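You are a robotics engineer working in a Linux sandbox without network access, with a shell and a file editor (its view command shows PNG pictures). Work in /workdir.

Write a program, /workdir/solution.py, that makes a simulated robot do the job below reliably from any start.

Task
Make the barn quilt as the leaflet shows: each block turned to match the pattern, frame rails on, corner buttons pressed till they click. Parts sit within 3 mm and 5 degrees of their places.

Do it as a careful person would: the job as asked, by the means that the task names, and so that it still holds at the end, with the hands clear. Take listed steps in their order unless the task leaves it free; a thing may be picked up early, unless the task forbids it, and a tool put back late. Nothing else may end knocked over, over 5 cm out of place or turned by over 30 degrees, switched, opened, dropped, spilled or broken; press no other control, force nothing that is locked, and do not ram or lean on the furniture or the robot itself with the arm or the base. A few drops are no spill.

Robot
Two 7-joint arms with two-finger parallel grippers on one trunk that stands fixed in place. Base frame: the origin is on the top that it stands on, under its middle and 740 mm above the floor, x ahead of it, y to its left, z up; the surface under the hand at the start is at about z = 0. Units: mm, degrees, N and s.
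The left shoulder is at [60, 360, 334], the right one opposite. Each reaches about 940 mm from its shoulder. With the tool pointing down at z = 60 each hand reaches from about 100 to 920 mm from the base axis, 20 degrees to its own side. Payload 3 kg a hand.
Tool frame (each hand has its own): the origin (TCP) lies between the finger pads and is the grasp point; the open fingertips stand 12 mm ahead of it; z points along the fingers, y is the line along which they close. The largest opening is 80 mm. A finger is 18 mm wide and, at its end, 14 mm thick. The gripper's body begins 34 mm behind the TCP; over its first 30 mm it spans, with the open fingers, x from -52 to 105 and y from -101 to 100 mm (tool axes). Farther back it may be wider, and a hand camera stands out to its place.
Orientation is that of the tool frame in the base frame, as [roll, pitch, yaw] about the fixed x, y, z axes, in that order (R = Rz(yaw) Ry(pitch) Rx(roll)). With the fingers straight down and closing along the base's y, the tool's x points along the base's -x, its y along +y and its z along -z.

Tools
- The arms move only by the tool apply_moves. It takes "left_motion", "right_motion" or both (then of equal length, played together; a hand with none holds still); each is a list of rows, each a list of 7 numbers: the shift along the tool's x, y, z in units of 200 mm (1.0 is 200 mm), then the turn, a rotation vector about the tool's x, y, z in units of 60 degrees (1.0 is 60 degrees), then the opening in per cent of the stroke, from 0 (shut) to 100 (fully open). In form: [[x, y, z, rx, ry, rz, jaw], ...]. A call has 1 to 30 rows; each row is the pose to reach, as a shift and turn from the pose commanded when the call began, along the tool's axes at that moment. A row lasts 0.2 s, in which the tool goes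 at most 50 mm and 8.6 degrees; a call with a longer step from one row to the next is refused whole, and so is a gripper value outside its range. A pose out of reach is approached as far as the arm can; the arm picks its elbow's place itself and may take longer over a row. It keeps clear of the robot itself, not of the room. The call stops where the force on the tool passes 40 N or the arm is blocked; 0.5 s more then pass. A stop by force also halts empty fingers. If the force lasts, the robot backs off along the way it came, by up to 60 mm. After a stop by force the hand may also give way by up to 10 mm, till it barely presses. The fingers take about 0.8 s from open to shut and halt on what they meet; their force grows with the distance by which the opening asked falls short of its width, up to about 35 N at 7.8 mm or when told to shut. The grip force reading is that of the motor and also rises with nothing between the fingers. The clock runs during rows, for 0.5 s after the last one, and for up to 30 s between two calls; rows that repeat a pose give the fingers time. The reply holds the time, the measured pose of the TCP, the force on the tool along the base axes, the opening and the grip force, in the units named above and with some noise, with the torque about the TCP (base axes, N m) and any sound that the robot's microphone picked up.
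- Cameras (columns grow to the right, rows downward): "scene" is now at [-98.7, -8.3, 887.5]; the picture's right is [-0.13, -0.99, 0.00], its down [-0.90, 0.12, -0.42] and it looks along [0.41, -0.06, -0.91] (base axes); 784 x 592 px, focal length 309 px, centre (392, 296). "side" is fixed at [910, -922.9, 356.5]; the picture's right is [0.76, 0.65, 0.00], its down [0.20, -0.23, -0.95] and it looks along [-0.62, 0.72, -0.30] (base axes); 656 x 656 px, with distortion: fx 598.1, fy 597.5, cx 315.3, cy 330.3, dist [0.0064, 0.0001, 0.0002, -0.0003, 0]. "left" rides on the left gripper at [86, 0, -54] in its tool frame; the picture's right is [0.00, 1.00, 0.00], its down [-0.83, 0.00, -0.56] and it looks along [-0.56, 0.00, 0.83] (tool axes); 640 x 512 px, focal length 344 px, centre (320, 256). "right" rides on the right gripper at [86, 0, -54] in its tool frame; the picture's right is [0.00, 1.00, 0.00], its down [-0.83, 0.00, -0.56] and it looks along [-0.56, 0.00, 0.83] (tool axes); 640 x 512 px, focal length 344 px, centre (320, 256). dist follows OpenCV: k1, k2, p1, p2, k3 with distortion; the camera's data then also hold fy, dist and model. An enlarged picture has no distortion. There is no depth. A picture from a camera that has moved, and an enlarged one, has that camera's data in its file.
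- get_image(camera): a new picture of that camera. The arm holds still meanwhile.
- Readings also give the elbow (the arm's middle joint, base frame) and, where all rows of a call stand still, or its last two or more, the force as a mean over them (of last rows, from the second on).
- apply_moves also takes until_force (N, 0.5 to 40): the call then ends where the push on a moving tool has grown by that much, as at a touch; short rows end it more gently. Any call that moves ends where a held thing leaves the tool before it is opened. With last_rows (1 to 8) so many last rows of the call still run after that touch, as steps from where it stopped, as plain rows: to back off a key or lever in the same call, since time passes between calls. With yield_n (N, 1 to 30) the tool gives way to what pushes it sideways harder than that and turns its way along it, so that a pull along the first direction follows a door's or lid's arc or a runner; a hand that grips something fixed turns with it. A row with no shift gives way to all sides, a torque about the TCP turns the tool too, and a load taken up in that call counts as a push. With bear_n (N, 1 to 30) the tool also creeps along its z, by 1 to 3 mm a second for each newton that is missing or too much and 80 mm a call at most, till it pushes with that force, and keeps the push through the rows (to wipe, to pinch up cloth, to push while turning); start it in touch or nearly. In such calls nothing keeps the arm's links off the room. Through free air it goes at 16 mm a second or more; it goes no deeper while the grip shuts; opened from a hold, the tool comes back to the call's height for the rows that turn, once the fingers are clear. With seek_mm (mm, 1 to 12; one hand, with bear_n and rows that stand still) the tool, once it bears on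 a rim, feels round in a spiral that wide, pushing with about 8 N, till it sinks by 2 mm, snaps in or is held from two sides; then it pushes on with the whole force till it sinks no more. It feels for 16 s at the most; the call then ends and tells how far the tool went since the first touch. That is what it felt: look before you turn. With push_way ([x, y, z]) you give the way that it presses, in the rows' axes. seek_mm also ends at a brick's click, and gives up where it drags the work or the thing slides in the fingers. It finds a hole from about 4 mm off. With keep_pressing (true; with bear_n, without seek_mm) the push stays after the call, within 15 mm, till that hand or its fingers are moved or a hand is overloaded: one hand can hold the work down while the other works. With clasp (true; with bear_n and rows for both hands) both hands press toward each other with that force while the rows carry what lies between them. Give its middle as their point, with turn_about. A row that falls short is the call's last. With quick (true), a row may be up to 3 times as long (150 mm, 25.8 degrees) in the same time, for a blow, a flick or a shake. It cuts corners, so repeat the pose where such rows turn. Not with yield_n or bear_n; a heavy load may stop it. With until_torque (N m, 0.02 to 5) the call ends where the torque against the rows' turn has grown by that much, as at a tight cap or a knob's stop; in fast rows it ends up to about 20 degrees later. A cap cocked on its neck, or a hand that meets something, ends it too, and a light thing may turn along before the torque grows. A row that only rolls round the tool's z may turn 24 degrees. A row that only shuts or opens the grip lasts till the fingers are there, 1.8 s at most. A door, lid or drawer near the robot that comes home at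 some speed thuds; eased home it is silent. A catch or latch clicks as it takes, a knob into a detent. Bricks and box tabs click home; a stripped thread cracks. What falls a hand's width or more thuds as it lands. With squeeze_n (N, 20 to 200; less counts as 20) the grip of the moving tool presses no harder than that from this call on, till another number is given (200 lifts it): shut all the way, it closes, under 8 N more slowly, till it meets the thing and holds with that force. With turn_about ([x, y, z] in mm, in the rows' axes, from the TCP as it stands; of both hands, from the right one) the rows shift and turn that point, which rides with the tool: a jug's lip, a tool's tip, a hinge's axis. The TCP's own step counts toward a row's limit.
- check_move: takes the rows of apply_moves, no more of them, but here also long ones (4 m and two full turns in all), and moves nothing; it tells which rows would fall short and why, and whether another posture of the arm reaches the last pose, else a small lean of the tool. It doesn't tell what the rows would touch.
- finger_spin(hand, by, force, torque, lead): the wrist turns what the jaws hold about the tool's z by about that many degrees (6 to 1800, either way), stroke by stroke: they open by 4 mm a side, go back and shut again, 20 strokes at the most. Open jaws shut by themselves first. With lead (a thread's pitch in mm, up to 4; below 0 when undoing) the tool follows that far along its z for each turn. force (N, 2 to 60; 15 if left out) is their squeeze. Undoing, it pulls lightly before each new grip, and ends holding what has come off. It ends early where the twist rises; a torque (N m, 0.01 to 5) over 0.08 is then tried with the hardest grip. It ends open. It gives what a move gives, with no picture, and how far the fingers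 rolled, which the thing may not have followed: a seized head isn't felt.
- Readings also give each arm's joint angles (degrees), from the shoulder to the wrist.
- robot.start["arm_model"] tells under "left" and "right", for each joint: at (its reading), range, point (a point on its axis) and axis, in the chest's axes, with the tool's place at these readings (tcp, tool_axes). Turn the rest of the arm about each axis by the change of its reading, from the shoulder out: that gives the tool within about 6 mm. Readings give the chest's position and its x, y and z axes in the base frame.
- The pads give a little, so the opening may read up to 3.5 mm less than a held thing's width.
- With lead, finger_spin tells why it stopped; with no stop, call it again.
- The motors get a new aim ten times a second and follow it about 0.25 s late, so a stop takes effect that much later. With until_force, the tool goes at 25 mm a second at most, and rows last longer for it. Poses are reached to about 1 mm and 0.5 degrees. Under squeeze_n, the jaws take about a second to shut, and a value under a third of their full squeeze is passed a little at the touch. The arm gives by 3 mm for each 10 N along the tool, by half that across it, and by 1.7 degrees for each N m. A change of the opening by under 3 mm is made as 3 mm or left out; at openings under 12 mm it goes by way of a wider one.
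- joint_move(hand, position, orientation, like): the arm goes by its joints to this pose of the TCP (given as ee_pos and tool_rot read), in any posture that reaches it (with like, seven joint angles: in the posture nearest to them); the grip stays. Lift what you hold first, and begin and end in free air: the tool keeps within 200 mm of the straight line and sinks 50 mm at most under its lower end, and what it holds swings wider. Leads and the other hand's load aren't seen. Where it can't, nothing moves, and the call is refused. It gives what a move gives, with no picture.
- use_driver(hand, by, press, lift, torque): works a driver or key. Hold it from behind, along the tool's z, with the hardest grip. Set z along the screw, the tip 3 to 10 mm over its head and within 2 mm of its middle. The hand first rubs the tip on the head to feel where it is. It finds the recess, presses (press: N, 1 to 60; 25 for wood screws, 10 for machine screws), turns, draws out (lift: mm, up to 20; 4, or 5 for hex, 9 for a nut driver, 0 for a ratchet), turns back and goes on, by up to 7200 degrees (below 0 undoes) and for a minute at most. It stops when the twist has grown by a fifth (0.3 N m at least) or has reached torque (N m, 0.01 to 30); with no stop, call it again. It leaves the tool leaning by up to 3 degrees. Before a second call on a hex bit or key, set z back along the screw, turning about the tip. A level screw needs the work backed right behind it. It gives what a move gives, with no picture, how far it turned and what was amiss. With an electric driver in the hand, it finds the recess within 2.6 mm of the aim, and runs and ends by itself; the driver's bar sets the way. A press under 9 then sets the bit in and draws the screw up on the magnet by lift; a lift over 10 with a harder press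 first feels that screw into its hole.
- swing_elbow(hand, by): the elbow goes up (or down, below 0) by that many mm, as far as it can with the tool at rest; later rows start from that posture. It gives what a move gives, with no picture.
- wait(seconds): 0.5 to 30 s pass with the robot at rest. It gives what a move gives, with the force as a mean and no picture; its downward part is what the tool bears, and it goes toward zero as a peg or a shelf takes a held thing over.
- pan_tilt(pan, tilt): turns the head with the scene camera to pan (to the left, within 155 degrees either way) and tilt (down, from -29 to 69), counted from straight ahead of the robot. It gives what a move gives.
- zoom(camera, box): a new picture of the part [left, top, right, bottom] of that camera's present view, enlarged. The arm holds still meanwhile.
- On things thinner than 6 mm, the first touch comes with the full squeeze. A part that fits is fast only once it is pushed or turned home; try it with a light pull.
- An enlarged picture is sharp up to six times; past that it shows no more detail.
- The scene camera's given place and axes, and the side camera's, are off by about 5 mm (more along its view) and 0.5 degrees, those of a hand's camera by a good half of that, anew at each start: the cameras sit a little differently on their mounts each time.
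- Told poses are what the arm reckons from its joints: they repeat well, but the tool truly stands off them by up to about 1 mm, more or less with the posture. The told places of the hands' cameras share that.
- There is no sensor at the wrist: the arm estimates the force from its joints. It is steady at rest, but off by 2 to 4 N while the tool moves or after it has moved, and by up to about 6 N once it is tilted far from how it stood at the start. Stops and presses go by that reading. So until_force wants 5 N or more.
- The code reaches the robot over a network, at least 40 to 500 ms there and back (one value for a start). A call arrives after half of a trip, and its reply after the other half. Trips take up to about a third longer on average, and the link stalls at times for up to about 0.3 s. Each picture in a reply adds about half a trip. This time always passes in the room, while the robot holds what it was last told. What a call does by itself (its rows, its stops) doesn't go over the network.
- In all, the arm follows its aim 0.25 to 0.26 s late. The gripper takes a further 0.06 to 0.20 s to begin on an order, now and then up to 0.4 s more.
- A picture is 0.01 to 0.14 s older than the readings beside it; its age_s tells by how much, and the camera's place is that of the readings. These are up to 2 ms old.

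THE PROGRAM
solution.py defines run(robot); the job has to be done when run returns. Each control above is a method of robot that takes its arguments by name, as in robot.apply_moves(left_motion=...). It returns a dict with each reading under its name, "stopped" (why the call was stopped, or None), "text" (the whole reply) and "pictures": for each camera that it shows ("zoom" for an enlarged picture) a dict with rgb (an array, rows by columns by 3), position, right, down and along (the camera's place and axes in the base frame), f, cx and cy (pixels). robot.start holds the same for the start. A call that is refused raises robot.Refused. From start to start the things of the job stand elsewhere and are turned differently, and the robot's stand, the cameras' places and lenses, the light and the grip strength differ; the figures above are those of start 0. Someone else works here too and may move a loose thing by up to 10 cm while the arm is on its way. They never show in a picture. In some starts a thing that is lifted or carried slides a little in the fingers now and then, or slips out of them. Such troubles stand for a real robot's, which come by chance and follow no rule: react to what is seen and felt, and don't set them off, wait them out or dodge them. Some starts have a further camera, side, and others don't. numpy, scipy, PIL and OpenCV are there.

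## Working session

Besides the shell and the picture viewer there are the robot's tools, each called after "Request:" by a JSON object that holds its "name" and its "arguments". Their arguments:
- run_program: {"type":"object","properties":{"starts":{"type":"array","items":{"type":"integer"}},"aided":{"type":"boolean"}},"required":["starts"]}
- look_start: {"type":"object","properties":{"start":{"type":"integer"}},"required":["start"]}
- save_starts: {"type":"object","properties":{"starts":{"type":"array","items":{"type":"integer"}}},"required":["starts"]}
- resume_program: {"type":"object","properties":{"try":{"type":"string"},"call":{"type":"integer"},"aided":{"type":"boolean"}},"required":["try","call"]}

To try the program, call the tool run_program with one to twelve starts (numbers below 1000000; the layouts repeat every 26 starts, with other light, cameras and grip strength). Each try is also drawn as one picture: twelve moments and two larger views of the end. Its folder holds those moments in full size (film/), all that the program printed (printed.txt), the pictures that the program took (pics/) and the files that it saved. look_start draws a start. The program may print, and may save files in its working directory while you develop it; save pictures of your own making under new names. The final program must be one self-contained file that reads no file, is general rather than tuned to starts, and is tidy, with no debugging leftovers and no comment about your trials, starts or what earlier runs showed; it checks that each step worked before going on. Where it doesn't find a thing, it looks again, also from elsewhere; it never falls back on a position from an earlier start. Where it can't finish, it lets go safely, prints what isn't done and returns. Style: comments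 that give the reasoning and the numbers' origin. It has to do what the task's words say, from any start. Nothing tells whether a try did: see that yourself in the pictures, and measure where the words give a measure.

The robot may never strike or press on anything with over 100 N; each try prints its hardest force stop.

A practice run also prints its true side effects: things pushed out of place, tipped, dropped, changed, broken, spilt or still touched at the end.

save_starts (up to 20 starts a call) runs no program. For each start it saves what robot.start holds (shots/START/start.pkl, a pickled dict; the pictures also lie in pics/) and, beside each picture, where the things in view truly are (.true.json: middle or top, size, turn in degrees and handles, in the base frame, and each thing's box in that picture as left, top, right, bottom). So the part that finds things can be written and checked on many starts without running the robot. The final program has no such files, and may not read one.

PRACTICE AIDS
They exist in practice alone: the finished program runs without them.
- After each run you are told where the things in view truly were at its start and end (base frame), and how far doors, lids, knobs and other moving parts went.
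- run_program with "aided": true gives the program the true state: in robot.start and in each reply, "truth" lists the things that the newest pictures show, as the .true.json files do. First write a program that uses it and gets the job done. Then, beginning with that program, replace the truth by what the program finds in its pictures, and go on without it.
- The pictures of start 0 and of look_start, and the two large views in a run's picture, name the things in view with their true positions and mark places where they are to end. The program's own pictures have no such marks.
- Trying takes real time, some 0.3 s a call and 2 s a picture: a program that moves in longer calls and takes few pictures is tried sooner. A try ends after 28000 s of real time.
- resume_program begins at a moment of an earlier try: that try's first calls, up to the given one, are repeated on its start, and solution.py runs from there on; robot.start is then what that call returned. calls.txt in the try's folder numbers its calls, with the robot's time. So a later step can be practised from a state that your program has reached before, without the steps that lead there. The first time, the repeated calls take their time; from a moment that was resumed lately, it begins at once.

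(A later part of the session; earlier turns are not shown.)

```bash
cd /workdir; cat dev/fake.py; cat dev/world.py; nproc; free -g
```

```text
# kinematic stand-in for the robot with a flat-shaded renderer (development only)
from scipy.spatial import ConvexHull
import time as _t
class FakeRefused(Exception): pass
def _faces(P):
    h=ConvexHull(P);out={}
    for e,s in zip(h.equations,h.simplices): out.setdefault(tuple(np.round(e,3)),set()).update(s)
    return [(np.array(e[:3]),P[list(v)]) for e,v in out.items()]
_FC={}
def faces(P):
    k=P.tobytes()
    if k not in _FC:_FC[k]=_faces(P)
    return _FC[k]
class Fake:
    Refused=FakeRefused
    def __init__(s,i,seed=0,trouble=None):
        s.start=pickle.load(open(f'/workdir/shots/{i}/start.pkl','rb'));s.room,s.board,s.parts=layout(i,seed);s.rng=rng=np.random.default_rng(seed*100+i)
        s.q=postures(s.start);s.w={h:80. for h in s.q};s.held={h:None for h in s.q};s.t=0;s.head=s.start['pictures']['scene'];s.log=[];s.calls=0;s.pics=0;s.trouble=trouble;s.minclear=(99,None)
        s.err={h:nudge(np.r_[rng.normal(0,1.7,3),rng.normal(0,.003,3)]) for h in s.q};s.err['scene']=nudge(np.r_[rng.normal(0,3,3),rng.normal(0,.004,3)])
        v=View(s.head,Camera());s.tab=np.median(v.rgb[v.labels==TABLE],0);s.hue=v.camera.table_hue;s.last=None
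    def col(s,c,g): a,b=HUES[c,:2]+s.hue;return np.clip(np.array([np.exp(a),1,np.exp(b)])*(g+6)-6,0,255)
    def reading(s,stopped=None,text=''):
        s.calls+=1;r={'stopped':stopped,'text':text,'time_s':s.t}
        for h,q in s.q.items():
            T=tool_at(h,q);r.update({h+'_ee_pos':T[:3,3].round(1).tolist(),h+'_tool_rot':Rotation.from_matrix(T[:3,:3]).as_euler('xyz',degrees=True).round(1).tolist(),h+'_width':s.w[h],h+'_joint angles':((q-ZEROS[h])*SIGNS[h]).tolist(),h+'_contact_force':[0,0,0]})
        return r
    def solids(s,without=None): return [apply(s.board.T,P) for P in s.board.solids()]*(without is not s.board)+[p.corners() for p in s.parts if p is not without]
    def hit(s,h,T):
        """how deep the hand or its load is in the ground"""
        th=s.held[h] and s.held[h][0];P=apply(T,np.r_[finger_points(s.w[h]),HAND_UNDERSIDE]);deep=max(-P[:,2].min(),-off_bases(P[:62],-1).min())
        if th is not None and th is not s.board:
            U=T@s.held[h][1];pl=s.place_of(th.kind,U,2.2)
            if U[2,3]<-.3 or pl and U[2,3]<11.7: return 1
            if not pl: P=np.r_[P,apply(U,th.kind._rim(0,-.5)),apply(U,th.kind.top*[1,1,0])]
        P=P[P[:,2]<46]
        for S in s.solids(th) if len(P) else []:
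            lo,hi=S.min(0),S.max(0);Q=P[((P>lo)&(P<hi)).all(1)]
            for x in Q:
                if cv2.pointPolygonTest(footprint(S),(float(x[0]),float(x[1])),True)>.3: deep=max(deep,hi[2]-x[2])
        return deep
    def place_of(s,kind,U,tol):
        for pl in s.board.open_places(kind):
            G=kind.nearest_turn(s.board.T@pl.on_board,U)
            if np.abs((apply(G,kind.corners)-apply(U,kind.corners))[:,:2]).max()<tol: return pl
    def watch(s,h):
        m=Motion(h,s.room,s.q[OTHER[h]],[]);c=m.gaps(s.q[h],finger_points(s.w[h])).min()
        if c<s.minclear[0] and s.t>8: s.minclear=(round(float(c),1),round(s.t),why(m,s.q[h],finger_points(s.w[h])),[f.name for f in traceback.extract_stack()[-6:-1]],np.int32(s.q[h]).tolist(),np.int32(s.q[OTHER[h]]).tolist())
    def setq(s,h,q):
        s.q[h]=q
        if s.held[h]:
            th,G=s.held[h];th.T=tool_at(h,q)@G
            if th is not s.board:
                P=apply(th.T,th.kind.skin);P=P[P[:,2]>25]
                if len(P) and off_bases(P,-1).min()<0 and 'HOOK' not in s.log: s.log.append('HOOK');print('HOOK',th.kind.name,th.T[:3,3],yaw_of(th.T),off_bases(P,0).min())
            if th is s.board:
                th.T=levelled(th.T)
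                if any(overlap(p.corners(),apply(th.T,SLAB))>0 for p in s.parts): s.log.append('board shoves a part')
    def jaw(s,h,w):
        T=tool_at(h,s.q[h])
        if s.held[h]:
            if w<s.w[h]+1: return
            s.drop(h)
        if w<s.w[h]:
            for p in s.parts:
                L=inverse(T)@p.T;c=apply(L,p.kind.corners);tip=apply(inverse(p.T),apply(T,finger_points(0)))
                if tip[:,2].min()<p.kind.height-2 and c[:,0].min()<0<c[:,0].max() and abs(L[1,3])<s.w[h]/2 and w<2*p.kind.half[1] and np.abs(apply(inverse(p.T),T[None,:3,3])[0,:2]).max()<p.kind.half[0]+5:
                    d=0 if p.kind.round else wrap(heading(T)-yaw_of(p.T),90);dg=abs(d)>38;p.T=p.T@turn(2,0 if dg else d);L=inverse(T)@p.T;L[1,3]=0
                    if dg: s.log.append('corners')
                    s.held[h]=(p,L);s.w[h]=67.5 if dg else 2*p.kind.half[1]-.6;return
            b=inverse(s.board.T)@T
            if apply(T,finger_points(0))[:,2].min()<22 and np.abs(b[:2,3]).max()<60 and w<26: s.held[h]=(s.board,inverse(b));s.w[h]=25.4;return
        s.w[h]=w
    def drop(s,h):
        th=s.held[h][0];s.held[h]=None
        if th is s.board: return
        pl=s.place_of(th.kind,th.T,2.2) if th.T[2,3]<33 else None
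        if pl:
            G=th.kind.nearest_turn(s.board.T@pl.on_board,th.T);s.log.append(round(float(np.abs((apply(G,th.kind.corners)-th.corners())[:,:2]).max()),1));pl.filled=True;s.parts.remove(th)
        else:
            z=max([S[:,2].max() for S in s.solids(th) if overlap(S,th.corners())>0],default=0)
            if th.T[2,3]-z>3 or z: s.log.append(f'fell {th.kind.name} {th.T[2,3]:.0f}->{z:.0f}')
            th.T=levelled(th.T,z)
    def poses(s,kw):
        h=[h for h in s.q if h+'_motion' in kw][0];rows=np.array(kw[h+'_motion']);assert 1<=len(rows)<=30 and rows[:,6].min()>=0 and rows[:,6].max()<=100
        T0=tool_at(h,s.q[h]);return h,T0,[T0@nudge(r[:6]*ROW_UNITS) for r in rows],rows[:,6]*.8
    def ik(s,h,q,T):
        for k in range(3):
            q,ok=reach(h,q[None],(T@nudge(step_of(inverse(tool_at(h,q))@T)*(k>0)))[None],8,LOWEST-2,HIGHEST+2);q=q[0]
            if not ok[0] or np.linalg.norm(tool_at(h,q)[:3,3]-T[:3,3])<.25: break
        return q,ok[0]
    def apply_moves(s,until_force=None,bear_n=None,seek_mm=None,push_way=None,**kw):
        if seek_mm: s.log.append('seek');return s.reading()
        h,A,P,W=s.poses(kw);s.t+=.7
        for a,b in zip([A]+P,P):
            if np.linalg.norm(a[:3,3]-b[:3,3])>50 or angle_between(a,b)>8.6: raise FakeRefused('step')
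        for T,w in zip(P,W):
            d=np.linalg.norm(T[:3,3]-A[:3,3]);s.t+=max(.2,d/25 if until_force else 0)
            if len(P)==1 or abs(w-s.w[h])>1 and not s.held[h]: s.jaw(h,w)
            if s.trouble and s.trouble(s,h): return s.reading('the held thing left the tool')
            for U in between(A,T,1.0 if until_force else 10):
                if s.hit(h,U)>0 and s.hit(h,U)>s.hit(h,A):
                    if not until_force: s.log.append(f'CRASH t={s.t:.0f}')
                    q,_=s.ik(h,s.q[h],A);s.setq(h,q);return s.reading('force','heard: snap')
                A=U
            q,ok=s.ik(h,s.q[h],T)
            if not ok: s.log.append('short');return s.reading()
            s.setq(h,q)
            if d>8: s.watch(h)
        return s.reading()
    def check_move(s,**kw):
        h,A,P,W=s.poses(kw);q=s.q[h]
        for k,T in enumerate(P):
            for U in between(A,T):
                q,ok=reach(h,q[None],U[None],8,LOWEST-2,HIGHEST+2);q=q[0]
                if not ok[0]: return {'text':f'would fall short: row {k+1} ('}
            A=T
        return {'text':'every row is in reach'}
    def joint_move(s,hand,position,orientation,like):
        q=np.array(like)*SIGNS[hand]+ZEROS[hand];q0=s.q[hand];Q=q0+np.linspace(0,1,12)[:,None]*(q-q0);P=tool_at(hand,Q)[:,:3,3]
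        if P[:,2].min()<min(P[0,2],P[-1,2])-50: raise FakeRefused('sinks')
        for x in Q:
            s.setq(hand,x);s.watch(hand)
            if s.hit(hand,tool_at(hand,x))>0: s.log.append('CRASH jm')
        s.t+=1.2+np.abs(q-q0).max()/60;return s.reading()
    def wait(s,seconds): s.t+=seconds+.2;return s.reading()
    def pan_tilt(s,pan,tilt):
        p=s.head;R=turn(2,pan-np.degrees(np.arctan2(p['along'][1],p['along'][0])))[:3,:3];s.head=dict(p,**{k:R@p[k] for k in('right','down','along')});return s.reading()
    def get_image(s,camera):
        if camera=='scene' and s.t<2: return {'pictures':{camera:s.head}}
        if camera=='scene': return {'pictures':{camera:s.render(s.head,camera,(592,784))}}
        C=tool_at(camera,s.q[camera])@CAMERA
        return {'pictures':{camera:s.render(dict(position=C[:3,3],right=C[:3,0],down=C[:3,1],along=C[:3,2],f=344.,cx=320.,cy=256.),camera,(512,640))}}
    def zoom(s,camera,box):
        p=s.head;k=784/(box[2]-box[0]);assert box[0]>=0 and box[1]>=0 and box[2]<=784 and box[3]<=592
        return {'pictures':{'zoom':s.render(dict(p,f=p['f']*k,cx=(p['cx']-box[0])*k,cy=(p['cy']-box[1])*k),'scene',(592,784))}}
    def render(s,p,name,shape):
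        s.pics+=1;s.t+=.3;T=pose(p['position'],Rotation.from_matrix(np.c_[p['right'],p['down'],p['along']]).as_matrix())@s.err[name];eye=T[:3,3]
        im=np.zeros((shape[0]*2,shape[1]*2,3),np.uint8);im[:]=s.col(WHITE,120);c=np.array([p['cx'],p['cy']])*2-.5
        def poly(P,col):
            L=(P-eye)@T[:3,:3];f=L[:,2]>8
            if not f.any(): return
            if not f.all():
                a,b=L[f][:,None],L[~f][None];L=np.r_[L[f],(a+(b-a)*((a[...,2:]-8)/(a[...,2:]-b[...,2:]))).reshape(-1,3)]
            u=c+2*p['f']*L[:,:2]/L[:,2:];hull=cv2.convexHull(np.float32(u))
            if np.abs(u).max()>4000:
                a,hull=cv2.intersectConvexConvex(hull,np.float32([[-9,-9],[1600,-9],[1600,1300],[-9,1300]]))
                if hull is None or a<=0: return
            cv2.fillConvexPoly(im,np.int32(hull*16),[float(x) for x in col],shift=4)
        def solid(U,P,cl,g,side=.72):
            for n,F in faces(P):
                n=U[:3,:3]@n;F=apply(U,F)
                if n@(eye-F[0])>0: poly(F,s.col(cl,g*(1 if n[2]>.6 else side)))
        poly(np.c_[s.room.area(),np.zeros(4)],s.tab);poly(apply(s.room.leaflet,LEAFLET_SOLID),s.col(WHITE,200))
        solid(s.board.T,SLAB,WOOD,70);items=[]
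        G={YELLOW:150,RED:40,BLUE:70,GREEN:75,WHITE:190}
        def part(k,U):
            solid(U,k.corners,k.colour,G[k.colour])
            if k.patch is not None: poly(apply(U,k.patch),s.col(WHITE,190))
        for pl in s.board.places:
            U=s.board.T@pl.on_board
            if pl.filled: items.append((U,lambda k=pl.kind,U=U:part(k,U)))
            else: items.append((U,lambda k=pl.kind,U=U:(solid(U,np.r_[PEGS[k],PEGS[k][PEGS[k][:,2]<PEGS[k][:,2].max()]*[1,1,0]],WOOD,135,.6))))
        items+=[(q.T,lambda q=q:part(q.kind,q.T)) for q in s.parts]
        for U,f in sorted(items,key=lambda it:(it[0][2,3]>13,-np.linalg.norm(it[0][:2,3]-eye[:2]))): f()
        poly(circle(50,0,42),(30,30,32));poly(PLATE_MIDDLE+lattice(*[(-1,1)]*3)*PLATE_HALF,(30,30,32));poly(np.r_[POLE_FOOT+circle(18,0),POLE_FOOT+circle(18,0)+780*POLE_AXIS],(30,30,32))
        for h,q in s.q.items():
            F=link_frames(h,q)
            for b,r,l in zip(ball_centres(h,F),BALL_RADIUS,BALL_LINK):
                d=b-eye
                if (h!=name or l<5) and np.linalg.norm(d)>1.2*r: poly(b+circle(r,0,sides=12)[:,:2]@np.linalg.svd(d[None])[2][1:],s.col(WHITE,200))
            for sd in (1,-1): poly(apply(F[8],(lattice((-9,9),(0,14),(-8,-4 if s.held[h] else 12))+[0,s.w[h]/2,0])*[1,sd,1]),(30,30,32))
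        im=cv2.resize(im,shape[::-1],interpolation=cv2.INTER_AREA);s.last=im;return dict(p,rgb=im)
# true layouts for the offline work
import sys;sys.path.insert(0,'/workdir/dev')
from lay import things
NAME={'yellow block':CENTRE,'blue striped block':STRIPED,'red triangle block':TRIANGLE,'green frame rail':RAIL,'white corner button':BUTTON}
ROOMS=pickle.load(open('/workdir/dev/rooms.pkl','rb'))
def room_of(i):
    r=Room.__new__(Room);r.__dict__.update(ROOMS[i]);r.clutter=np.zeros((0,3));r.leaflet_margin=15.;return r
def layout(i,seed=0):
    th=things(i);rng=np.random.default_rng(seed+i)
    b=[t for t in th if t['name'][0]=='q'][0];board=Board(flat(*b['centre'][:2],b['yaw']))
    parts=[Part(NAME[t['name']],flat(*t['centre'][:2],t['yaw']+(90*rng.integers(4) if NAME[t['name']] is not RAIL else 0))) for t in th if t['name'] in NAME]
    room=room_of(i)
    while sum(p.kind is BUTTON for p in parts)<4:
        bs=[p for p in parts if p.kind is BUTTON];c=bs[rng.integers(len(bs))].T[:2,3]+rng.uniform(-110,110,2);n=Part(BUTTON,flat(*c,0));big=apply(n.T,circle(35,0))
        if all(overlap(big,s)==0 for s in [p.corners() for p in parts]+[apply(board.T,SLAB)]) and room.clearance(np.array([[*c,20]]))[0]>40 and np.hypot(*(c-[60,-360]))>170: parts.append(n)
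    return room,board,parts
def _kind(n): return [k for k in STEPS if k.name==n][0]
Kind.__reduce__=lambda s:(_kind,(s.name,))
2
               total        used        free      shared  buff/cache   available
Mem:               3           0           3           0           0           3
Swap:              0           0           0
```

```bash
cd /workdir; cat > dev/t_sliver.py <<'E'
# shares of part fits in the head's enlarged views: as now, and with slivers not counted
import os;os.environ['OMP_NUM_THREADS']=os.environ['OPENBLAS_NUM_THREADS']='1'
exec(open('/workdir/dev/load.py').read());cv2.setNumThreads(1)
src=_src[_src.index('class Edges'):_src.index('def misfits')]
src=src.replace("self.visible = max(visible.sum(), found.sum())","self.visible = max(visible.sum(), found.sum());broad=(sketch.read(pixels - 4.5 * normals) == inner) & (sketch.read(pixels + 4.5 * normals) == outer);self.v2=(found|visible&broad[keep]).sum()").replace("self.view, self.visible, self.scale = view, 0, 1.0","self.view, self.visible, self.scale = view, 0, 1.0;self.v2=0")
exec(src)
out=[]
for d in sys.argv[2:]:
    F=sorted(glob.glob(d+'/pics/*.json'));cam=Camera();n=0
    def pic(f): return dict(json.load(open(f)),rgb=cv2.imread(f[:-5]+'.png')[:,:,::-1].copy())
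    S=[f for f in F if f.endswith('_scene.json')];Z=[f for f in F if f.endswith('_zoom.json')][:6]
    try: room=Room(View(pic(S[0]),cam))
    except Setback: print('no room',d);continue
    for f in Z:
        view=View(pic(f),cam);view.hide(apply(room.leaflet,LEAFLET_SOLID));hide_robot(view,{})
        fb=find_board(view,Board(np.eye(4)),room.area(90))
        if fb: view.hide(apply(fb.T,box_corners(100,100,0,32)))
        for kind in STEPS[:4]:
            nodes, inside = grid_over(room.area(15), 3.0)
            labels = view.labels_at(nodes + [0, 0, kind.height])
            seeds = cv2.dilate(opened(labels == kind.colour, 3), np.ones((3, 3))) > 0
            centres = nodes[seeds & inside & (labels != TABLE)]
            if not len(centres): continue
            scores, yaws = best_turns(view, *pattern(kind), centres, np.arange(0, kind.period, 4.0 if kind is RAIL else 9.0))
            while scores.max() > 0.5:
                k = scores.argmax();sc=scores[k]
                guess = flat(*centres[k, :2], yaws[k])
                scores[(np.abs(apply(inverse(guess), centres)[:, :2]) < kind.half + 0.7 * kind.half[1]).all(1)] = 0
                fit = Fit([view], guess, kind.pieces, LYING_LEVEL, (12, 6, 2));e=Edges(view,fit.T,kind.pieces,2)
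                c=view.pixels(view.local(fit.T[None,:3,3]+[0,0,10]))[0]
                out.append((d,f,kind.name,fit.T[:2,3],sc,fit.share,fit.count/max(e.v2,12),fit.count,fit.spread[:2].max(),cv2.getRectSubPix(np.uint8(view.rgb[:,:,::-1]),(130,130),tuple(map(float,c)))))
pickle.dump(out,open(sys.argv[1],'wb'))
E
(python dev/t_sliver.py /tmp/sl1.pkl runs/026_* runs/021_* runs/017_* runs/014_* & python dev/t_sliver.py /tmp/sl2.pkl runs/025_* runs/016_* runs/015_* runs/012_*; wait)
cat > dev/t_sliver2.py <<'E'
exec(open('/workdir/dev/load.py').read())
O=pickle.load(open('/tmp/sl1.pkl','rb'))+pickle.load(open('/tmp/sl2.pkl','rb'))
for k in STEPS[:4]:
    A=np.array([o[4:9] for o in O if o[2]==k.name]);good=A[:,0]>.85
    print(k.name,len(A),'clear pattern',good.sum(),'old',np.percentile(A[good,1],[0,1,5,50]),'new',np.percentile(A[good,2],[0,1,5,50]))
ch=[o for o in O if (o[5]>.55)!=(o[6]>.55) and o[7]>13 and o[8]<3];rej=[o for o in O if o[6]<=.55 or o[7]<=13 or o[8]>=3]
print('changed',len(ch),'rejected',len(rej))
ims=[]
for o in ch[:40]+sorted(rej,key=lambda o:-o[4])[:40]:
    im=o[-1].copy();cv2.putText(im,f'{o[2][:3]} {o[4]:.2f} {o[5]:.2f} {o[6]:.2f}',(1,10),0,.36,(0,255,255) if any(o is c for c in ch) else (255,0,255));ims.append(im)
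sheet(ims,10)
E
python dev/t_sliver2.py
```

```text
Traceback (most recent call last):
  File "/workdir/dev/t_sliver.py", line 12, in <module>
    try: room=Room(View(pic(S[0]),cam))
                            ~^^^
IndexError: list index out of range
Traceback (most recent call last):
  File "/workdir/dev/t_sliver.py", line 12, in <module>
    try: room=Room(View(pic(S[0]),cam))
                            ~^^^
IndexError: list index out of range
Traceback (most recent call last):
  File "/workdir/dev/t_sliver2.py", line 2, in <module>
    O=pickle.load(open('/tmp/sl1.pkl','rb'))+pickle.load(open('/tmp/sl2.pkl','rb'))
                  ~~~~^^^^^^^^^^^^^^^^^^^^^
FileNotFoundError: [Errno 2] No such file or directory: '/tmp/sl1.pkl'
```

View /workdir/dev/a.png

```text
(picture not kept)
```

```bash
cd /workdir; for d in runs/0{12,14,15,16,17,21,25,26}_*; do echo -n "$(basename $d):$(ls $d/pics 2>/dev/null | grep -c zoom.png) "; done; echo; ls runs/026_start128/pics | head -12; df -h /workdir | tail -1
sed -i 's/    try: room=Room/    if not S or not Z: continue\n    try: room=Room/' dev/t_sliver.py
(python dev/t_sliver.py /tmp/sl1.pkl runs/026_* runs/021_* runs/017_* runs/014_* & python dev/t_sliver.py /tmp/sl2.pkl runs/025_* runs/016_* runs/015_* runs/012_*; wait); python dev/t_sliver2.py
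```

```text
012_start26:0 012_start27:0 012_start28:0 012_start29:0 012_start31:0 012_start33:0 012_start34:0 012_start43:0 014_start26:0 014_start27:0 014_start28:0 014_start29:0 014_start32:0 014_start36:0 014_start39:0 014_start40:0 015_start32:0 015_start37:0 015_start38:0 015_start39:0 015_start41:0 015_start42:0 015_start44:0 015_start45:0 016_start29:0 016_start33:0 016_start43:0 016_start44:0 016_start46:0 016_start47:0 016_start48:0 016_start49:0 017_start43:0 017_start50:0 017_start51:0 017_start55:0 017_start58:0 017_start62:0 017_start70:0 017_start74:0 021_start104:0 021_start105:0 021_start106:0 021_start107:0 021_start108:0 021_start109:0 021_start110:0 021_start111:0 021_start112:0 021_start113:0 021_start114:0 021_start115:0 025_start116:7 025_start117:7 025_start118:7 025_start119:13 025_start120:7 025_start121:7 025_start122:13 025_start123:7 025_start124:7 025_start125:13 025_start126:13 025_start127:7 026_start128:7 026_start129:7 026_start130:7 026_start131:84 026_start132:7 026_start133:7 026_start134:7 026_start135:7 026_start136:7 026_start137:7 026_start138:7 026_start139:13 
000_left.json
000_left.png
000_right.json
000_right.png
000_scene.json
000_scene.png
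000_side.json
000_side.png
002_scene.json
002_scene.png
012_scene.json
012_scene.png
/dev/vda        252G  5.7G   76G   7% /
yellow block 87 clear pattern 80 old [0.66 0.74 0.79 0.99] new [0.66 0.74 0.79 0.99]
blue striped block 285 clear pattern 219 old [0.57 0.66 0.78 0.96] new [0.79 0.83 0.86 0.98]
red triangle block 344 clear pattern 300 old [0.48 0.63 0.77 0.93] new [0.83 0.85 0.9  1.  ]
frame rail 363 clear pattern 181 old [0.1  0.47 0.86 0.98] new [0.1  0.47 0.86 0.98]
changed 2 rejected 148
```

View /workdir/dev/a.png

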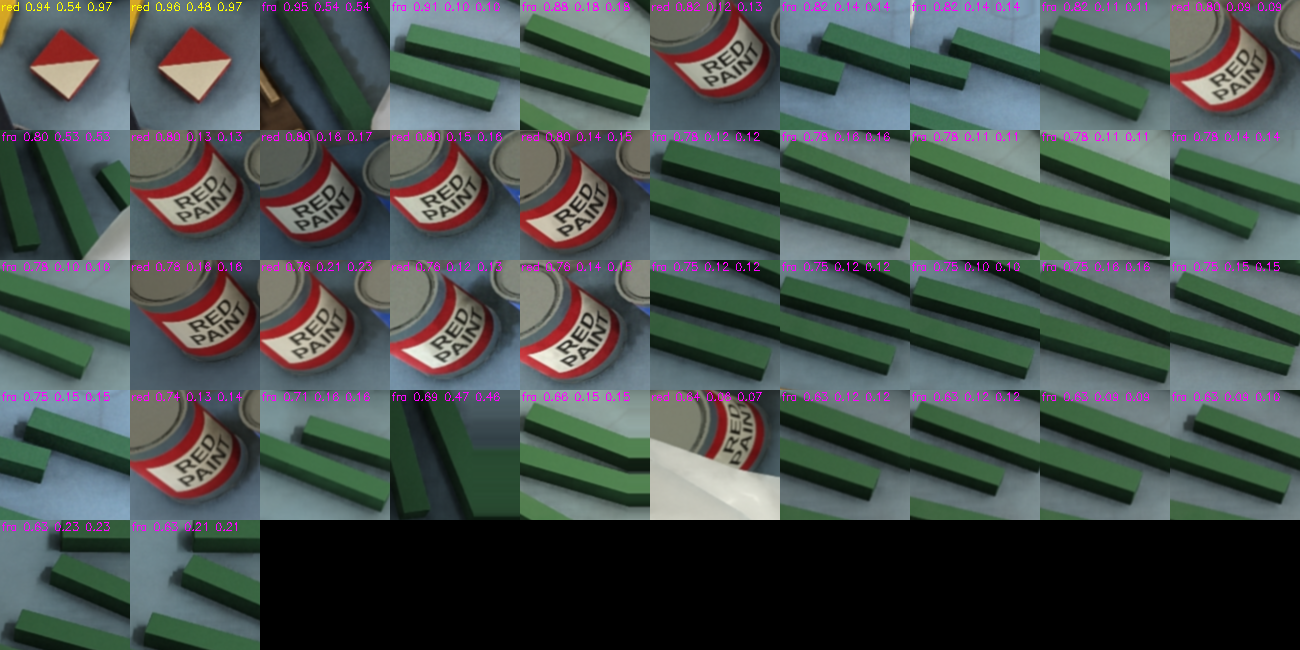

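```bash
cd /workdir; cat > /tmp/ed.py <<'E'
exec(open('/workdir/dev/sub.py').read())
sub('d_vision.py','''            self.visible = max(visible.sum(), found.sum())
''','''            # find_edges needs 4 px of either class, so the edges of a thinner sliver don't count as missed.
            broad = (sketch.read(pixels - 4.5 * normals) == inner) & (sketch.read(pixels + 4.5 * normals) == outer)
            self.visible = (found | visible & broad[keep]).sum()
            self.old_visible = max(visible.sum(), found.sum())  # DEBUG
''')
sub('h_map.py','''        """Make the map anew from the head's whole view and enlarged pieces of it.  The pose of
        the board is kept if they agree with it, since a hand camera measures it better."""
''','''        """Make the map anew from the head's whole view and enlarged pieces of it.  The pose of
        the board is kept if they agree with it, since a hand camera measures it better.  So is a
        part whose colours they don't gainsay: the head alone may miss it or take it for clutter."""
''')
sub('h_map.py','''        self.parts, room.clutter = self.strays(), room.clutter[:0]
''','''        room.clutter = room.clutter[:0]
        self.parts = self.strays() + [Part(part.kind, part.T, np.inf) for part in self.parts if not part.astray() and not any(
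            colour_share(view, part.kind, part.T, part.kind.top_colours) < 0.7 for view in views[1:])]
''')
sub('i_job.py','''        views = self.head_views()
        self.map.survey(views)
        for spot in self.map.odd_spots''','''        views = self.head_views()
        if self.map.blind_spot(self.map.board.T[:3, 3]) is None:      # a part may have been moved into one since
            self.map.surface[:] = UNSEEN
        self.map.survey(views)
        for spot in self.map.odd_spots''')
sub('i_job.py','''        if not any(self.clear_beside(part) for part in self.map.loose(kind)):
''','''        if not any(self.clear_beside(part) for part in self.map.loose(kind)):
            for lacking in filter(self.map.lacks, STEPS):      # a part that isn't known may pass for clutter
                self.search(lacking)
''')
E
python /tmp/ed.py
cat > dev/t_ratio.py <<'E'
import sys;args=sys.argv[1:];__name__='x';exec(open('/workdir/dev/sim.py').read())
import collections;S=collections.defaultdict(list);_e=Edges.__init__
def e(s,view,*a):
    _e(s,view,*a)
    if s.visible>12:
        st=[f.name for f in traceback.extract_stack() if f.name in('find_parts','find_board','track_board','measure_held','inspect','calibrate','find_stray')][-1]
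        S[st,'head' if view.labels.shape[1]==784 else 'hand'].append(s.old_visible/s.visible)
Edges.__init__=e
one(int(args[0]))
for k,v in S.items(): print(k,len(v),np.percentile(v,[5,50,95,100]))
E
python dev/t_ratio.py 1 & python dev/t_ratio.py 4; wait; sed -n 120,206p src/b_kit.py
```

```text
4 FAIL0 t=23 cpu=5 e=0    _pickle.PicklingError: Can't pickle <class 'x.Job'>: import of module 'x' failed
('find_board', 'head') 48 [1.   1.04 1.28 1.32]
('find_parts', 'head') 863 [1.   1.   1.06 1.12]
('find_board', 'hand') 12 [1.   1.   1.02 1.02]
('calibrate', 'hand') 15 [1.   1.   1.01 1.01]
1 FAIL0 t=24 cpu=6 e=0    _pickle.PicklingError: Can't pickle <class 'x.Job'>: import of module 'x' failed
('find_board', 'head') 56 [1.   1.   1.06 1.18]
('find_parts', 'head') 372 [1.   1.   1.11 1.31]
('find_board', 'hand') 12 [0.99 1.   1.01 1.01]
('calibrate', 'hand') 15 [1.   1.   1.01 1.01]
    def corners(self):
        return apply(self.T, self.kind.corners)

    def meets(self, other):
        return gap(self.T, other.T) < 150 and overlap(self.corners(), other.corners()) > 120

    def astray(self):
        """Whether it lies any other way than flat on the table with its top up."""
        return apply(self.T, self.kind.foot)[:, 2].max() > 5

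    def toppled(self):
        return lean_of(self.T) > 45

    def upper_side(self):
        """The direction in its own frame, as a yaw, of the side that a toppled part turns up."""
        side = np.degrees(np.arctan2(self.T[2, 1], self.T[2, 0]))
        return side if self.kind.round else side - wrap(side, 90)

    def stance(self):
        """A frame on the face that is underneath, with z up and y across the part where the
        fingers can span it, and the part's half sizes in that frame."""
        tip = turn(1, 90 * round(lean_of(self.T) / 90))
        side = turn(2, self.upper_side() if 45 < lean_of(self.T) < 135 else 0)
        half = np.r_[self.kind.half, self.kind.height / 2] @ np.abs(tip if self.kind.round else side @ tip)[:3, :3]
        if half[1] > STROKE / 2:
            tip, half = tip @ turn(2, 90), half[[1, 0, 2]]
        return shift(z=self.kind.height / 2) @ side @ tip @ shift(z=-half[2]), half

    def rests(self):
        """Attitudes, standing on z = 0, in which to set it down, each with a cost.  The hand can
        turn it by a quarter at the most; let go 12 degrees past its balance, it falls the rest."""
        if not self.toppled():
            return [(np.eye(4), 0)]
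        upside_down = lean_of(self.T) > 135
        to_edge = self.kind.half[1] if upside_down else self.kind.height / 2
        spare = 90 - 12 - np.degrees(np.arctan2(to_edge, self.stance()[1][2]))
        attitudes = [(turn(1, -short - 90 * upside_down) @ turn(2, -side), short / 6) for short in (0, spare / 2, spare)
                     for side in ((90, -90) if upside_down else (self.upper_side(),))]
        return [(shift(z=-apply(T, self.kind.corners)[:, 2].min()) @ T, cost) for T, cost in attitudes]


class Place:
    def __init__(self, kind, on_board):
        self.kind, self.on_board, self.filled = kind, on_board, False
        self.pressed_again = False


class Board:
    def __init__(self, T):
        self.T = T
        self.places = [Place(kind, T) for kind in STEPS for T in PLACES[kind]]

    def open_places(self, kind=None):
        return [p for p in self.places if not p.filled and kind in (None, p.kind)]

    def place_under(self, part):
        """The open place that a part has dropped into, fully or in part; or None.  Its corners
        may be 5 mm off over the table, since its neighbours hide much of its outline."""
        for place in self.open_places(part.kind):
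            seat = part.kind.nearest_turn(self.T @ place.on_board, part.T)
            if np.abs(apply(seat, part.kind.corners) - part.corners())[:, :2].max() < 5 and part.T[2, 3] < STUD_TOP:
                return place
        return None

    def seated(self):
        return [Part(place.kind, self.T @ place.on_board) for place in self.places if place.filled]

    def solids(self):
        """The convex pieces of the board as it is now, in its own frame."""
        return [SLAB] + [apply(p.on_board, p.kind.corners if p.filled else PEGS[p.kind]) for p in self.places]

    def pieces(self, view):
        """Convex pieces with their colours, in the order in which to paint them for a view.
        The upright sides of the pegs are too dark against the board to give an edge."""
        eye, sides, tops = apply(inverse(self.T), view.T[None, :3, 3])[0], [], []
        for place in sorted(self.places, key=lambda place: -gap(place.on_board, shift(*eye))):
            kind, T = place.kind, place.on_board
            if not place.filled:
                peg = [(apply(T, np.r_[PEGS[kind], PEGS[kind] * [1, 1, 0]]), UNSEEN), (apply(T, PEGS[kind]), PALE)]
                sides += peg
                tops += peg[1:] * kind.round
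            else:
                sides.append((apply(T, kind.corners), kind.colour))
                top = kind.corners[kind.corners[:, 2] + BOARD_TOP > QUILT_TOP - 1] if not kind.round else np.r_[
                    kind.corners[kind.corners[:, 2] > 20], circle(kind.half[0], QUILT_TOP - BOARD_TOP)]
                tops += [(apply(T, top), kind.colour)] + [(apply(T, points), colour) for points, colour in kind.pieces[1:]]
        return [(SLAB, WOOD)] + sides + sorted(tops, key=lambda piece: piece[0][:, 2].max() > QUILT_TOP + 1)
```

```bash
cd /workdir; cat > /tmp/ed.py <<'E'
exec(open('/workdir/dev/sub.py').read())
sub('i_job.py','''            for lacking in filter(self.map.lacks, STEPS):      # a part that isn't known may pass for clutter
                self.search(lacking)
            self.map.stale, self.map.room.leaflet_margin = True, max(self.map.room.leaflet_margin - 5, 5)
            for shunned in (*self.rig.refused.values(), self.tried):      # what was in the way may be gone by now
                shunned.clear()
''','''            self.map.room.leaflet_margin = max(self.map.room.leaflet_margin - 5, 5)
            for shunned in (*self.rig.refused.values(), self.tried):      # what was in the way may be gone by now
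                shunned.clear()
            for lacking in filter(self.map.lacks, STEPS):      # a part that isn't known may pass for clutter
                self.search(lacking)
            self.map.stale = True
''')
E
python /tmp/ed.py; sed -i "s/__name__='x';/sys.argv=['x'];/" dev/t_ratio.py; python dev/t_ratio.py 1 & python dev/t_ratio.py 4; wait
bash dev/build.sh; sed -i 's/^            self.old_visible = max(visible.sum(), found.sum())  # DEBUG/            self.visible = max(visible.sum(), found.sum())  # DEBUG/' solution.py; grep -n "self.visible = " solution.py
```

```text
1 OK t=589 cpu=23 e=0.4   Rb 
('find_board', 'head') 56 [1.   1.   1.06 1.18]
('find_parts', 'head') 372 [1.   1.   1.11 1.31]
('find_board', 'hand') 12 [0.99 1.   1.01 1.01]
('calibrate', 'hand') 15 [1.   1.   1.01 1.01]
('find_parts', 'hand') 258 [1.   1.   1.03 1.48]
('measure_held', 'hand') 175 [0.96 1.   1.01 1.35]
('track_board', 'hand') 110 [1.   1.   1.04 1.07]
('inspect', 'head') 3 [1.06 1.06 1.08 1.08]
4 OK t=612 cpu=25 e=1.9   SLIDE, Rf 
('find_board', 'head') 48 [1.   1.04 1.28 1.32]
('find_parts', 'head') 863 [1.   1.   1.06 1.12]
('find_board', 'hand') 12 [1.   1.   1.02 1.02]
('calibrate', 'hand') 15 [1.   1.   1.01 1.01]
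('track_board', 'hand') 118 [0.99 1.   1.06 1.1 ]
('find_parts', 'hand') 276 [1.   1.   1.04 1.17]
('measure_held', 'hand') 175 [0.97 1.   1.   1.01]
('inspect', 'head') 3 [1.01 1.01 1.02 1.02]
2536 solution.py
660:            self.visible = (found | visible & broad[keep]).sum()
661:            self.visible = max(visible.sum(), found.sum())  # DEBUG
702:        self.visible = sum(each.visible for each in edges)
```

Request:
{"name": "run_program", "arguments": {"starts": [131]}}

```text
start 131: the program ran to its end; ended at 888 s after 551 calls; force stops 0; side effects: none; picture: runs/028_start131/film.png
truly, at the start (base frame, mm): quilt backing board middle [367.0, -204.0, 14.0], turned -39.0 degrees; yellow block middle [158.0, -43.0, 10.0], turned -42.0 degrees; blue striped block middle [147.0, -183.0, 10.0], turned 83.0 degrees; blue striped block middle [119.0, 42.0, 10.0], turned -47.0 degrees; blue striped block middle [211.0, 21.0, 10.0], turned 131.0 degrees; blue striped block middle [30.0, -187.0, 10.0], turned -134.0 degrees; red triangle block middle [168.0, 98.0, 10.0], turned 141.0 degrees; red triangle block middle [79.0, -96.0, 10.0], turned -63.0 degrees; red triangle block middle [212.0, -132.0, 10.0], turned -147.0 degrees; red triangle block middle [260.0, -49.0, 10.0], turned 28.0 degrees; green frame rail middle [379.0, -422.0, 10.0], turned 62.0 degrees; green frame rail middle [486.0, -407.0, 10.0], turned 46.0 degrees; green frame rail middle [488.0, -470.0, 10.0], turned 50.0 degrees; green frame rail middle [556.0, -545.0, 10.0], turned 35.0 degrees; white corner button middle [491.0, -285.0, 16.0], turned -34.0 degrees; white corner button middle [600.0, -252.0, 16.0], turned -36.0 degrees
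truly, at the end (base frame, mm): quilt backing board middle [367.0, -204.0, 14.0], turned -39.0 degrees; yellow block middle [367.0, -204.0, 22.0], turned -129.0 degrees; blue striped block middle [406.0, -236.0, 22.0], turned 51.0 degrees; blue striped block middle [335.0, -243.0, 22.0], turned -39.0 degrees; blue striped block middle [398.0, -165.0, 22.0], turned 141.0 degrees; blue striped block middle [328.0, -173.0, 22.0], turned -129.0 degrees; red triangle block middle [437.0, -197.0, 22.0], turned 141.0 degrees; red triangle block middle [297.0, -212.0, 22.0], turned -39.0 degrees; red triangle block middle [374.0, -275.0, 22.0], turned 51.0 degrees; red triangle block middle [360.0, -134.0, 22.0], turned -129.0 degrees; green frame rail middle [435.0, -259.0, 22.0], turned 51.0 degrees; green frame rail middle [312.0, -272.0, 22.0], turned -39.0 degrees; green frame rail middle [299.0, -149.0, 22.0], turned 51.0 degrees; green frame rail middle [422.0, -136.0, 22.0], turned 141.0 degrees; white corner button middle [490.0, -191.0, 28.0], turned -12.0 degrees; white corner button middle [354.0, -81.0, 28.0], turned -16.0 degrees
real 969 cpu 28
```

```bash
cd /workdir; cp dev/final_v2.py solution.py; grep -E "[0-9]+ s: |stray" runs/028_start131/log.txt | cut -c1-120; sed -i '/self.old_visible/d' src/d_vision.py; (bash dev/par.sh $(seq 0 25) > /tmp/f1.txt; TROUBLE=1 SEED=3 bash dev/par.sh $(seq 0 25) > /tmp/f2.txt) ; cut -c1-170 /tmp/f1.txt
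```

```text
[54] 84 s: a yellow block is in place
[79] 123 s: a blue striped block is in place
[110] 173 s: a blue striped block is in place
[136] 217 s: a blue striped block is in place
[143] 228 s: the thing is not where it was
[175] 280 s: the right hand has set a blue striped block aside
[203] 326 s: a blue striped block is in place
[229] 368 s: a red triangle block is in place
[255] 413 s: a red triangle block is in place
[281] 456 s: a red triangle block is in place
[306] 495 s: a red triangle block is in place
[333] 536 s: a frame rail is in place
[360] 581 s: a frame rail is in place
[387] 623 s: a frame rail is in place
[413] 663 s: a frame rail is in place
[440] 704 s: a corner button is in place
[467] 749 s: a corner button is in place
[494] 792 s: a corner button is in place
[506] 813 s: a part has slipped out of the fingers
[518] stray corner button (array([ 664.2, -438.4,   -0.2]), 1.3023787016865087, -3.3675912038426308)
[546] 881 s: a corner button is in place
[551] 887 s: the quilt is finished
Still running in the background as job /tmp/bash_jobs.1000/73abf486168e (pid 5240).
```

```bash
cd /workdir; cut -c1-140 /tmp/f1.txt; echo; cut -c1-260 /tmp/f2.txt
```

```text
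1 OK t=589 cpu=23 e=0.4   Rb 
0 OK t=669 cpu=30 e=0.3 (-5.6, 349, {'room': (-5, [65, -41, 114])}, ['take', 'move', 'call', 'ask', 'apply_moves'], [37, 0, 45, -168, -24, 1
2 OK t=583 cpu=25 e=0.4   SLIDE 
3 OK t=644 cpu=26 e=1.7   SLIDE, Rb, Rf 
4 OK t=612 cpu=26 e=1.9   SLIDE, Rf 
5 OK t=674 cpu=30 e=1.1 (-8.0, 372, {'loadroom': (-7,)}, ['swing', 'joint_move', 'call', 'ask', 'joint_move'], [-2, 1, 76, -162, 81, 141, 72
6 OK t=644 cpu=28 e=0.7   Rc, SLIDE, #15 right arm does not stand as planne, Rf 
7 OK t=583 cpu=22 e=0.6   Rb 
8 OK t=641 cpu=28 e=0.5   SLIDE, Rb, Rc 
9 OK t=726 cpu=30 e=1.1   SLIDE, Rb, Rb, Rb, Rb 
10 OK t=668 cpu=26 e=0.4   Rr, Rr, SLIDE, Rf 
11 OK t=697 cpu=31 e=0.6   Rr, Rr, SLIDE, Rb, Rf 
12 OK t=684 cpu=32 e=1.3   Rc, SLIDE, Rb, Rr, Rf 
13 OK t=672 cpu=32 e=0.4   Rc, SLIDE, Ry, Rb, Rr 
14 OK t=697 cpu=47 e=0.6  ['corners'] SLIDE, Rb, Rb, Rc 
15 OK t=773 cpu=41 e=0.6   Ry, Rr, Rr, SLIDE, Rb, #18 right arm does not stand as planne, Rf 
16 OK t=663 cpu=30 e=0.4  ['corners'] Rb, Rb, Rb 
17 OK t=639 cpu=27 e=0.6   SLIDE, Rb, Rf 
18 OK t=636 cpu=24 e=0.9  ['corners'] Rb, Rf 
19 OK t=660 cpu=45 e=0.4  ['corners'] SLIDE, Rb, #7 thing is not where it was, Rb 
20 OK t=599 cpu=26 e=0.5 (-8.2, 297, {'room': (-8, [28, -40, 279])}, ['take', 'move', 'call', 'ask', 'apply_moves'], [-14, -15, 113, -167, 9
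21 OK t=780 cpu=37 e=0.6 (-4.3, 375, {'room': (-4, [514, -317, 188])}, ['swing', 'joint_move', 'call', 'ask', 'joint_move'], [26, 1, -21, -1
22 OK t=718 cpu=36 e=0.9   Rr, Rb, Rr, SLIDE, Rr, Rf 
23 OK t=650 cpu=30 e=1.7   SLIDE, Rb, Rb 
24 OK t=673 cpu=31 e=0.9   Rr, Rr, SLIDE, Rb 
25 OK t=672 cpu=33 e=0.9   Rf, SLIDE, Rb, Rb 

1 OK t=699 cpu=30 e=1.8  ['fell blue striped block 55->0', 'fell frame rail 50->12'] #3 a part has slipped out of fingers, Rb, #9 a part has slipped out of fingers, Rf 
0 OK t=804 cpu=41 e=2.1 (-6.0, 496, {'room': (-6, [64, -40, 114])}, ['take', 'move', 'call', 'ask', 'apply_moves'], [36, 0, 45, -168, -24, 155, 29], [-50, -18, 0, -75, 0, 57, 0]) ['fell yellow block 46->24', 'fell yellow block 33->0', 'fell yellow block 48->32
2 OK t=698 cpu=35 e=1.5  ['fell blue striped block 49->24', 'fell blue striped block 50->20', 'fell blue striped block 50->0'] SLIDE, #3 a part has slipped out of fingers, Rb, #6 a part has slipped out of fingers 
3 OK t=808 cpu=38 e=1.2  ['fell yellow block 34->24', 'fell yellow block 50->24', 'fell yellow block 50->31'] SLIDE, #2 a part has slipped out of fingers, #3 fingers met something on way down, #4 a part has slipped out of fingers, Ry, #6 a part has slipped out
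4 OK t=744 cpu=35 e=1.4 (-4.5, 294, {'loadroom': (-4,)}, ['swing', 'joint_move', 'call', 'ask', 'joint_move'], [80, 16, 3, -135, 5, 122, 52], [-25, -18, 0, -75, 0, 57, 0]) ['fell yellow block 50->20', 'fell yellow block 50->20', 'fell yellow block 33->0'] SLID
5 OK t=677 cpu=32 e=1.3  ['fell frame rail 50->0', 'fell frame rail 50->0'] #1 a part has slipped out of fingers, SLIDE, Rb, #12 a part has slipped out of fingers 
6 OK t=781 cpu=39 e=0.7  ['fell red triangle block 42->24', 'fell frame rail 65->32', 'fell frame rail 50->32'] Rr, SLIDE, #11 a part has slipped out of fingers, Rr, #16 a part has slipped out of fingers, Rf, #20 right arm does not stand as planne, Rf 
7 OK t=739 cpu=34 e=1.4  ['fell red triangle block 50->32', 'CRASH t=235', 'fell red triangle block 49->24', 'fell red triangle block 50->24'] Rb, #7 a part has slipped out of fingers, Rr, #10 a part has slipped out of fingers, #11 red triangle block does not 
8 OK t=774 cpu=49 e=1.3  ['fell blue striped block 34->24', 'fell blue striped block 50->31', 'fell blue striped block 49->0'] SLIDE, #3 a part has slipped out of fingers, #4 blue striped block does not sit in, #5 a part has slipped out of fingers, Rb, #7 a pa
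9 OK t=1061 cpu=65 e=2.1  ['fell blue striped block 80->24', 'fell blue striped block 50->0', 'fell blue striped block 35->24', 'fell red triangle block 26->24'] SLIDE, #3 a part has slipped out of fingers, Rb, #5 a part has slipped out of fingers, Rb, #8 a pa
10 OK t=854 cpu=45 e=2.0  ['fell blue striped block 39->24', 'fell blue striped block 50->12', 'fell frame rail 37->0', 'seek'] Rr, Rr, SLIDE, #6 a part has slipped out of fingers, #7 blue striped block does not sit in, Rb, #11 a part has slipped out of finger
11 OK t=800 cpu=42 e=1.0  ['fell blue striped block 50->24', 'fell blue striped block 49->0', 'fell frame rail 49->31'] Rr, Rr, SLIDE, #8 a part has slipped out of fingers, #9 blue striped block does not sit in, #10 a part has slipped out of fingers, Rf, Rf 
12 OK t=745 cpu=42 e=0.9 (-6.0, 264, {'self': (2, [85, -176, 335]), 'fore': (-5,)}, ['let_go', 'move', 'call', 'ask', 'apply_moves'], [13, -14, 44, -173, -114, 186, -1], [-50, -18, 0, -75, 0, 57, 0]) ['fell blue striped block 42->0', 'fell blue striped block 5
13 OK t=773 cpu=53 e=1.5 (-5.4, 488, {'room': (4, [39, -7, 203]), 'loadroom': (-5,)}, ['swing', 'joint_move', 'call', 'ask', 'joint_move'], [81, -5, 4, -166, 90, 155, 83], [-50, -18, 0, -75, 0, 57, 0]) ['fell blue striped block 50->32', 'fell blue striped bloc
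14 OK t=793 cpu=50 e=1.7  ['fell blue striped block 50->20', 'fell blue striped block 50->0', 'fell blue striped block 80->24', 'corners'] SLIDE, #3 a part has slipped out of fingers, Rb, #5 a part has slipped out of fingers, Rb, Rb 
15 OK t=913 cpu=51 e=1.2  ['fell blue striped block 50->0', 'fell blue striped block 45->24', 'fell red triangle block 50->0'] Ry, Rr, Rr, SLIDE, #7 a part has slipped out of fingers, Rb, #11 a part has slipped out of fingers, Rb, #15 a part has slipped out of
16 OK t=824 cpu=39 e=1.9 (-11.5, 403, {'loadroom': (-11,)}, ['swing', 'joint_move', 'call', 'ask', 'joint_move'], [89, -4, -3, -166, 132, 151, 63], [-50, -18, 0, -75, 0, 57, 0]) ['corners', 'fell red triangle block 50->0', 'fell frame rail 50->32', 'fell frame
18 OK t=720 cpu=32 e=1.5  ['fell blue striped block 41->0', 'corners', 'fell blue striped block 48->0', 'fell red triangle block 50->0'] #4 a part has slipped out of fingers, Rf 
17 OK t=963 cpu=47 e=2.0  ['fell red triangle block 35->24', 'fell red triangle block 50->32', 'CRASH t=318', 'fell red triangle block 50->0'] SLIDE, Rb, #8 a part has slipped out of fingers, #9 red triangle block does not sit in, #10 a part has slipped out of
20 OK t=656 cpu=29 e=1.4  ['fell blue striped block 65->0', 'fell blue striped block 41->0'] #1 a part has slipped out of fingers 
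19 OK t=740 cpu=56 e=2.2  ['corners', 'fell blue striped block 50->20', 'short', 'fell blue striped block 50->32'] SLIDE, #5 a part has slipped out of fingers, #5 right hand fell short of its aim: , Rb, #7 a part has slipped out of fingers, Rb, Rb, #16 a part 
21 OK t=882 cpu=43 e=1.2  ['fell red triangle block 50->12', 'fell red triangle block 50->0', 'fell red triangle block 50->0'] Ry, #2 a part has slipped out of fingers, Rr, #4 a part has slipped out of fingers, #5 thing is not where it was, Rr, Rr, SLIDE, #14 
22 OK t=858 cpu=43 e=2.2  ['fell red triangle block 37->0', 'fell red triangle block 37->0', 'fell blue striped block 50->32'] Rr, #2 a part has slipped out of fingers, Rr, SLIDE, Rb, #11 a part has slipped out of fingers, Rb, Rf 
23 OK t=820 cpu=41 e=1.2  ['fell blue striped block 50->20', 'fell blue striped block 50->0', 'fell red triangle block 41->24'] SLIDE, #3 a part has slipped out of fingers, Rb, Rb, #8 a part has slipped out of fingers, Rb, #14 a part has slipped out of fingers
24 OK t=817 cpu=40 e=1.4  ['fell red triangle block 50->20', 'fell blue striped block 50->32', 'fell red triangle block 51->0'] Rr, #2 a part has slipped out of fingers, Lr, SLIDE, #7 a part has slipped out of fingers, Rb, #14 a part has slipped out of fingers
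25 OK t=853 cpu=47 e=1.1  ['fell yellow block 49->20', 'fell blue striped block 50->32', 'fell red triangle block 50->32'] Rf, Rc, SLIDE, #4 a part has slipped out of fingers, Ry, #8 a part has slipped out of fingers, Rb, Rb, Rb, #16 a part has slipped out of 
```

```bash
cd /workdir; cat > dev/t_blind.py <<'E'
# start 131's layout with a head that never recognises the red block beside the mast; mode 2: nor do hands from afar
import sys;mode=int(sys.argv[1]);sys.argv=['x'];exec(open('/workdir/dev/sim.py').read())
_lay=layout
def layout(i,seed=0):
    room,b,parts=_lay(i,seed);b.T=flat(367,-204,-39)
    P=[(CENTRE,158,-43,-42),(STRIPED,147,-183,83),(STRIPED,119,42,-47),(STRIPED,211,21,131),(STRIPED,30,-187,-134),(TRIANGLE,168,98,141),(TRIANGLE,79,-96,117),(TRIANGLE,212,-132,-147),(TRIANGLE,260,-49,28),(RAIL,379,-422,62),(RAIL,486,-407,46),(RAIL,488,-470,50),(RAIL,556,-545,35),(BUTTON,491,-285,0),(BUTTON,600,-252,0),(BUTTON,651,-319,0),(BUTTON,661,-434,0)]
    return room,b,[Part(k,flat(x,y,a)) for k,x,y,a in P]
_fp=find_parts;searched=[0]
def find_parts(view,kind,area,z=0.0):
    blind=view.labels.shape[1]==784 or mode==2 and not searched[0]
    return [T for T in _fp(view,kind,area,z) if not(blind and gap(T,shift(79,-96))<25)]
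_fn=Scout.find_near
def fn(j,*a):
    r=_fn(j,*a);searched[0]+=r;return r
Scout.find_near=fn
one(1+26*0);print(open('/workdir/dev/sim/1.txt').read().count('stray'))
E
python dev/t_blind.py 1; grep -E "[0-9]+ s: |stray" dev/sim/1.txt | head -12; python dev/t_blind.py 2;  grep -E "[0-9]+ s: |stray" dev/sim/1.txt | head -12
```

```text
1 OK t=737 cpu=41 e=0.4 (-6.9, 185, {'room': (-6, [326, 147, 132])}, ['carry', 'move', 'call', 'ask', 'apply_moves'], [72, 25, -1, -128, 1, 153, -61], [-50, -18, 0, -75, 0, 57, 0])  Rb, Rb, Rr, Rr, #5 no yellow block can be reached, Rb 
0
48 s: the right hand has set a blue striped block aside
71 s: the right hand has set a blue striped block aside
99 s: the right hand has set a red triangle block aside
130 s: the right hand has set a red triangle block aside
132 s: no yellow block can be reached
172 s: a yellow block is in place
207 s: a blue striped block is in place
246 s: a blue striped block is in place
281 s: a blue striped block is in place
309 s: the right hand has set a blue striped block aside
339 s: a blue striped block is in place
372 s: a red triangle block is in place
1 OK t=772 cpu=44 e=0.4 (-6.9, 220, {'room': (-6, [326, 147, 132])}, ['carry', 'move', 'call', 'ask', 'apply_moves'], [72, 25, -1, -128, 1, 153, -61], [-50, -18, 0, -75, 0, 57, 0])  Rb, Rb, Rr, Rr, #5 no yellow block can be reached, Rb 
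2
48 s: the right hand has set a blue striped block aside
71 s: the right hand has set a blue striped block aside
99 s: the right hand has set a red triangle block aside
130 s: the right hand has set a red triangle block aside
stray red triangle block False
stray red triangle block (array([ 78.98, -96.08,  -0.06]), np.float64(0.237390383027704), np.float64(117.09463774297105))
166 s: no yellow block can be reached
207 s: a yellow block is in place
242 s: a blue striped block is in place
281 s: a blue striped block is in place
316 s: a blue striped block is in place
344 s: the right hand has set a blue striped block aside
```

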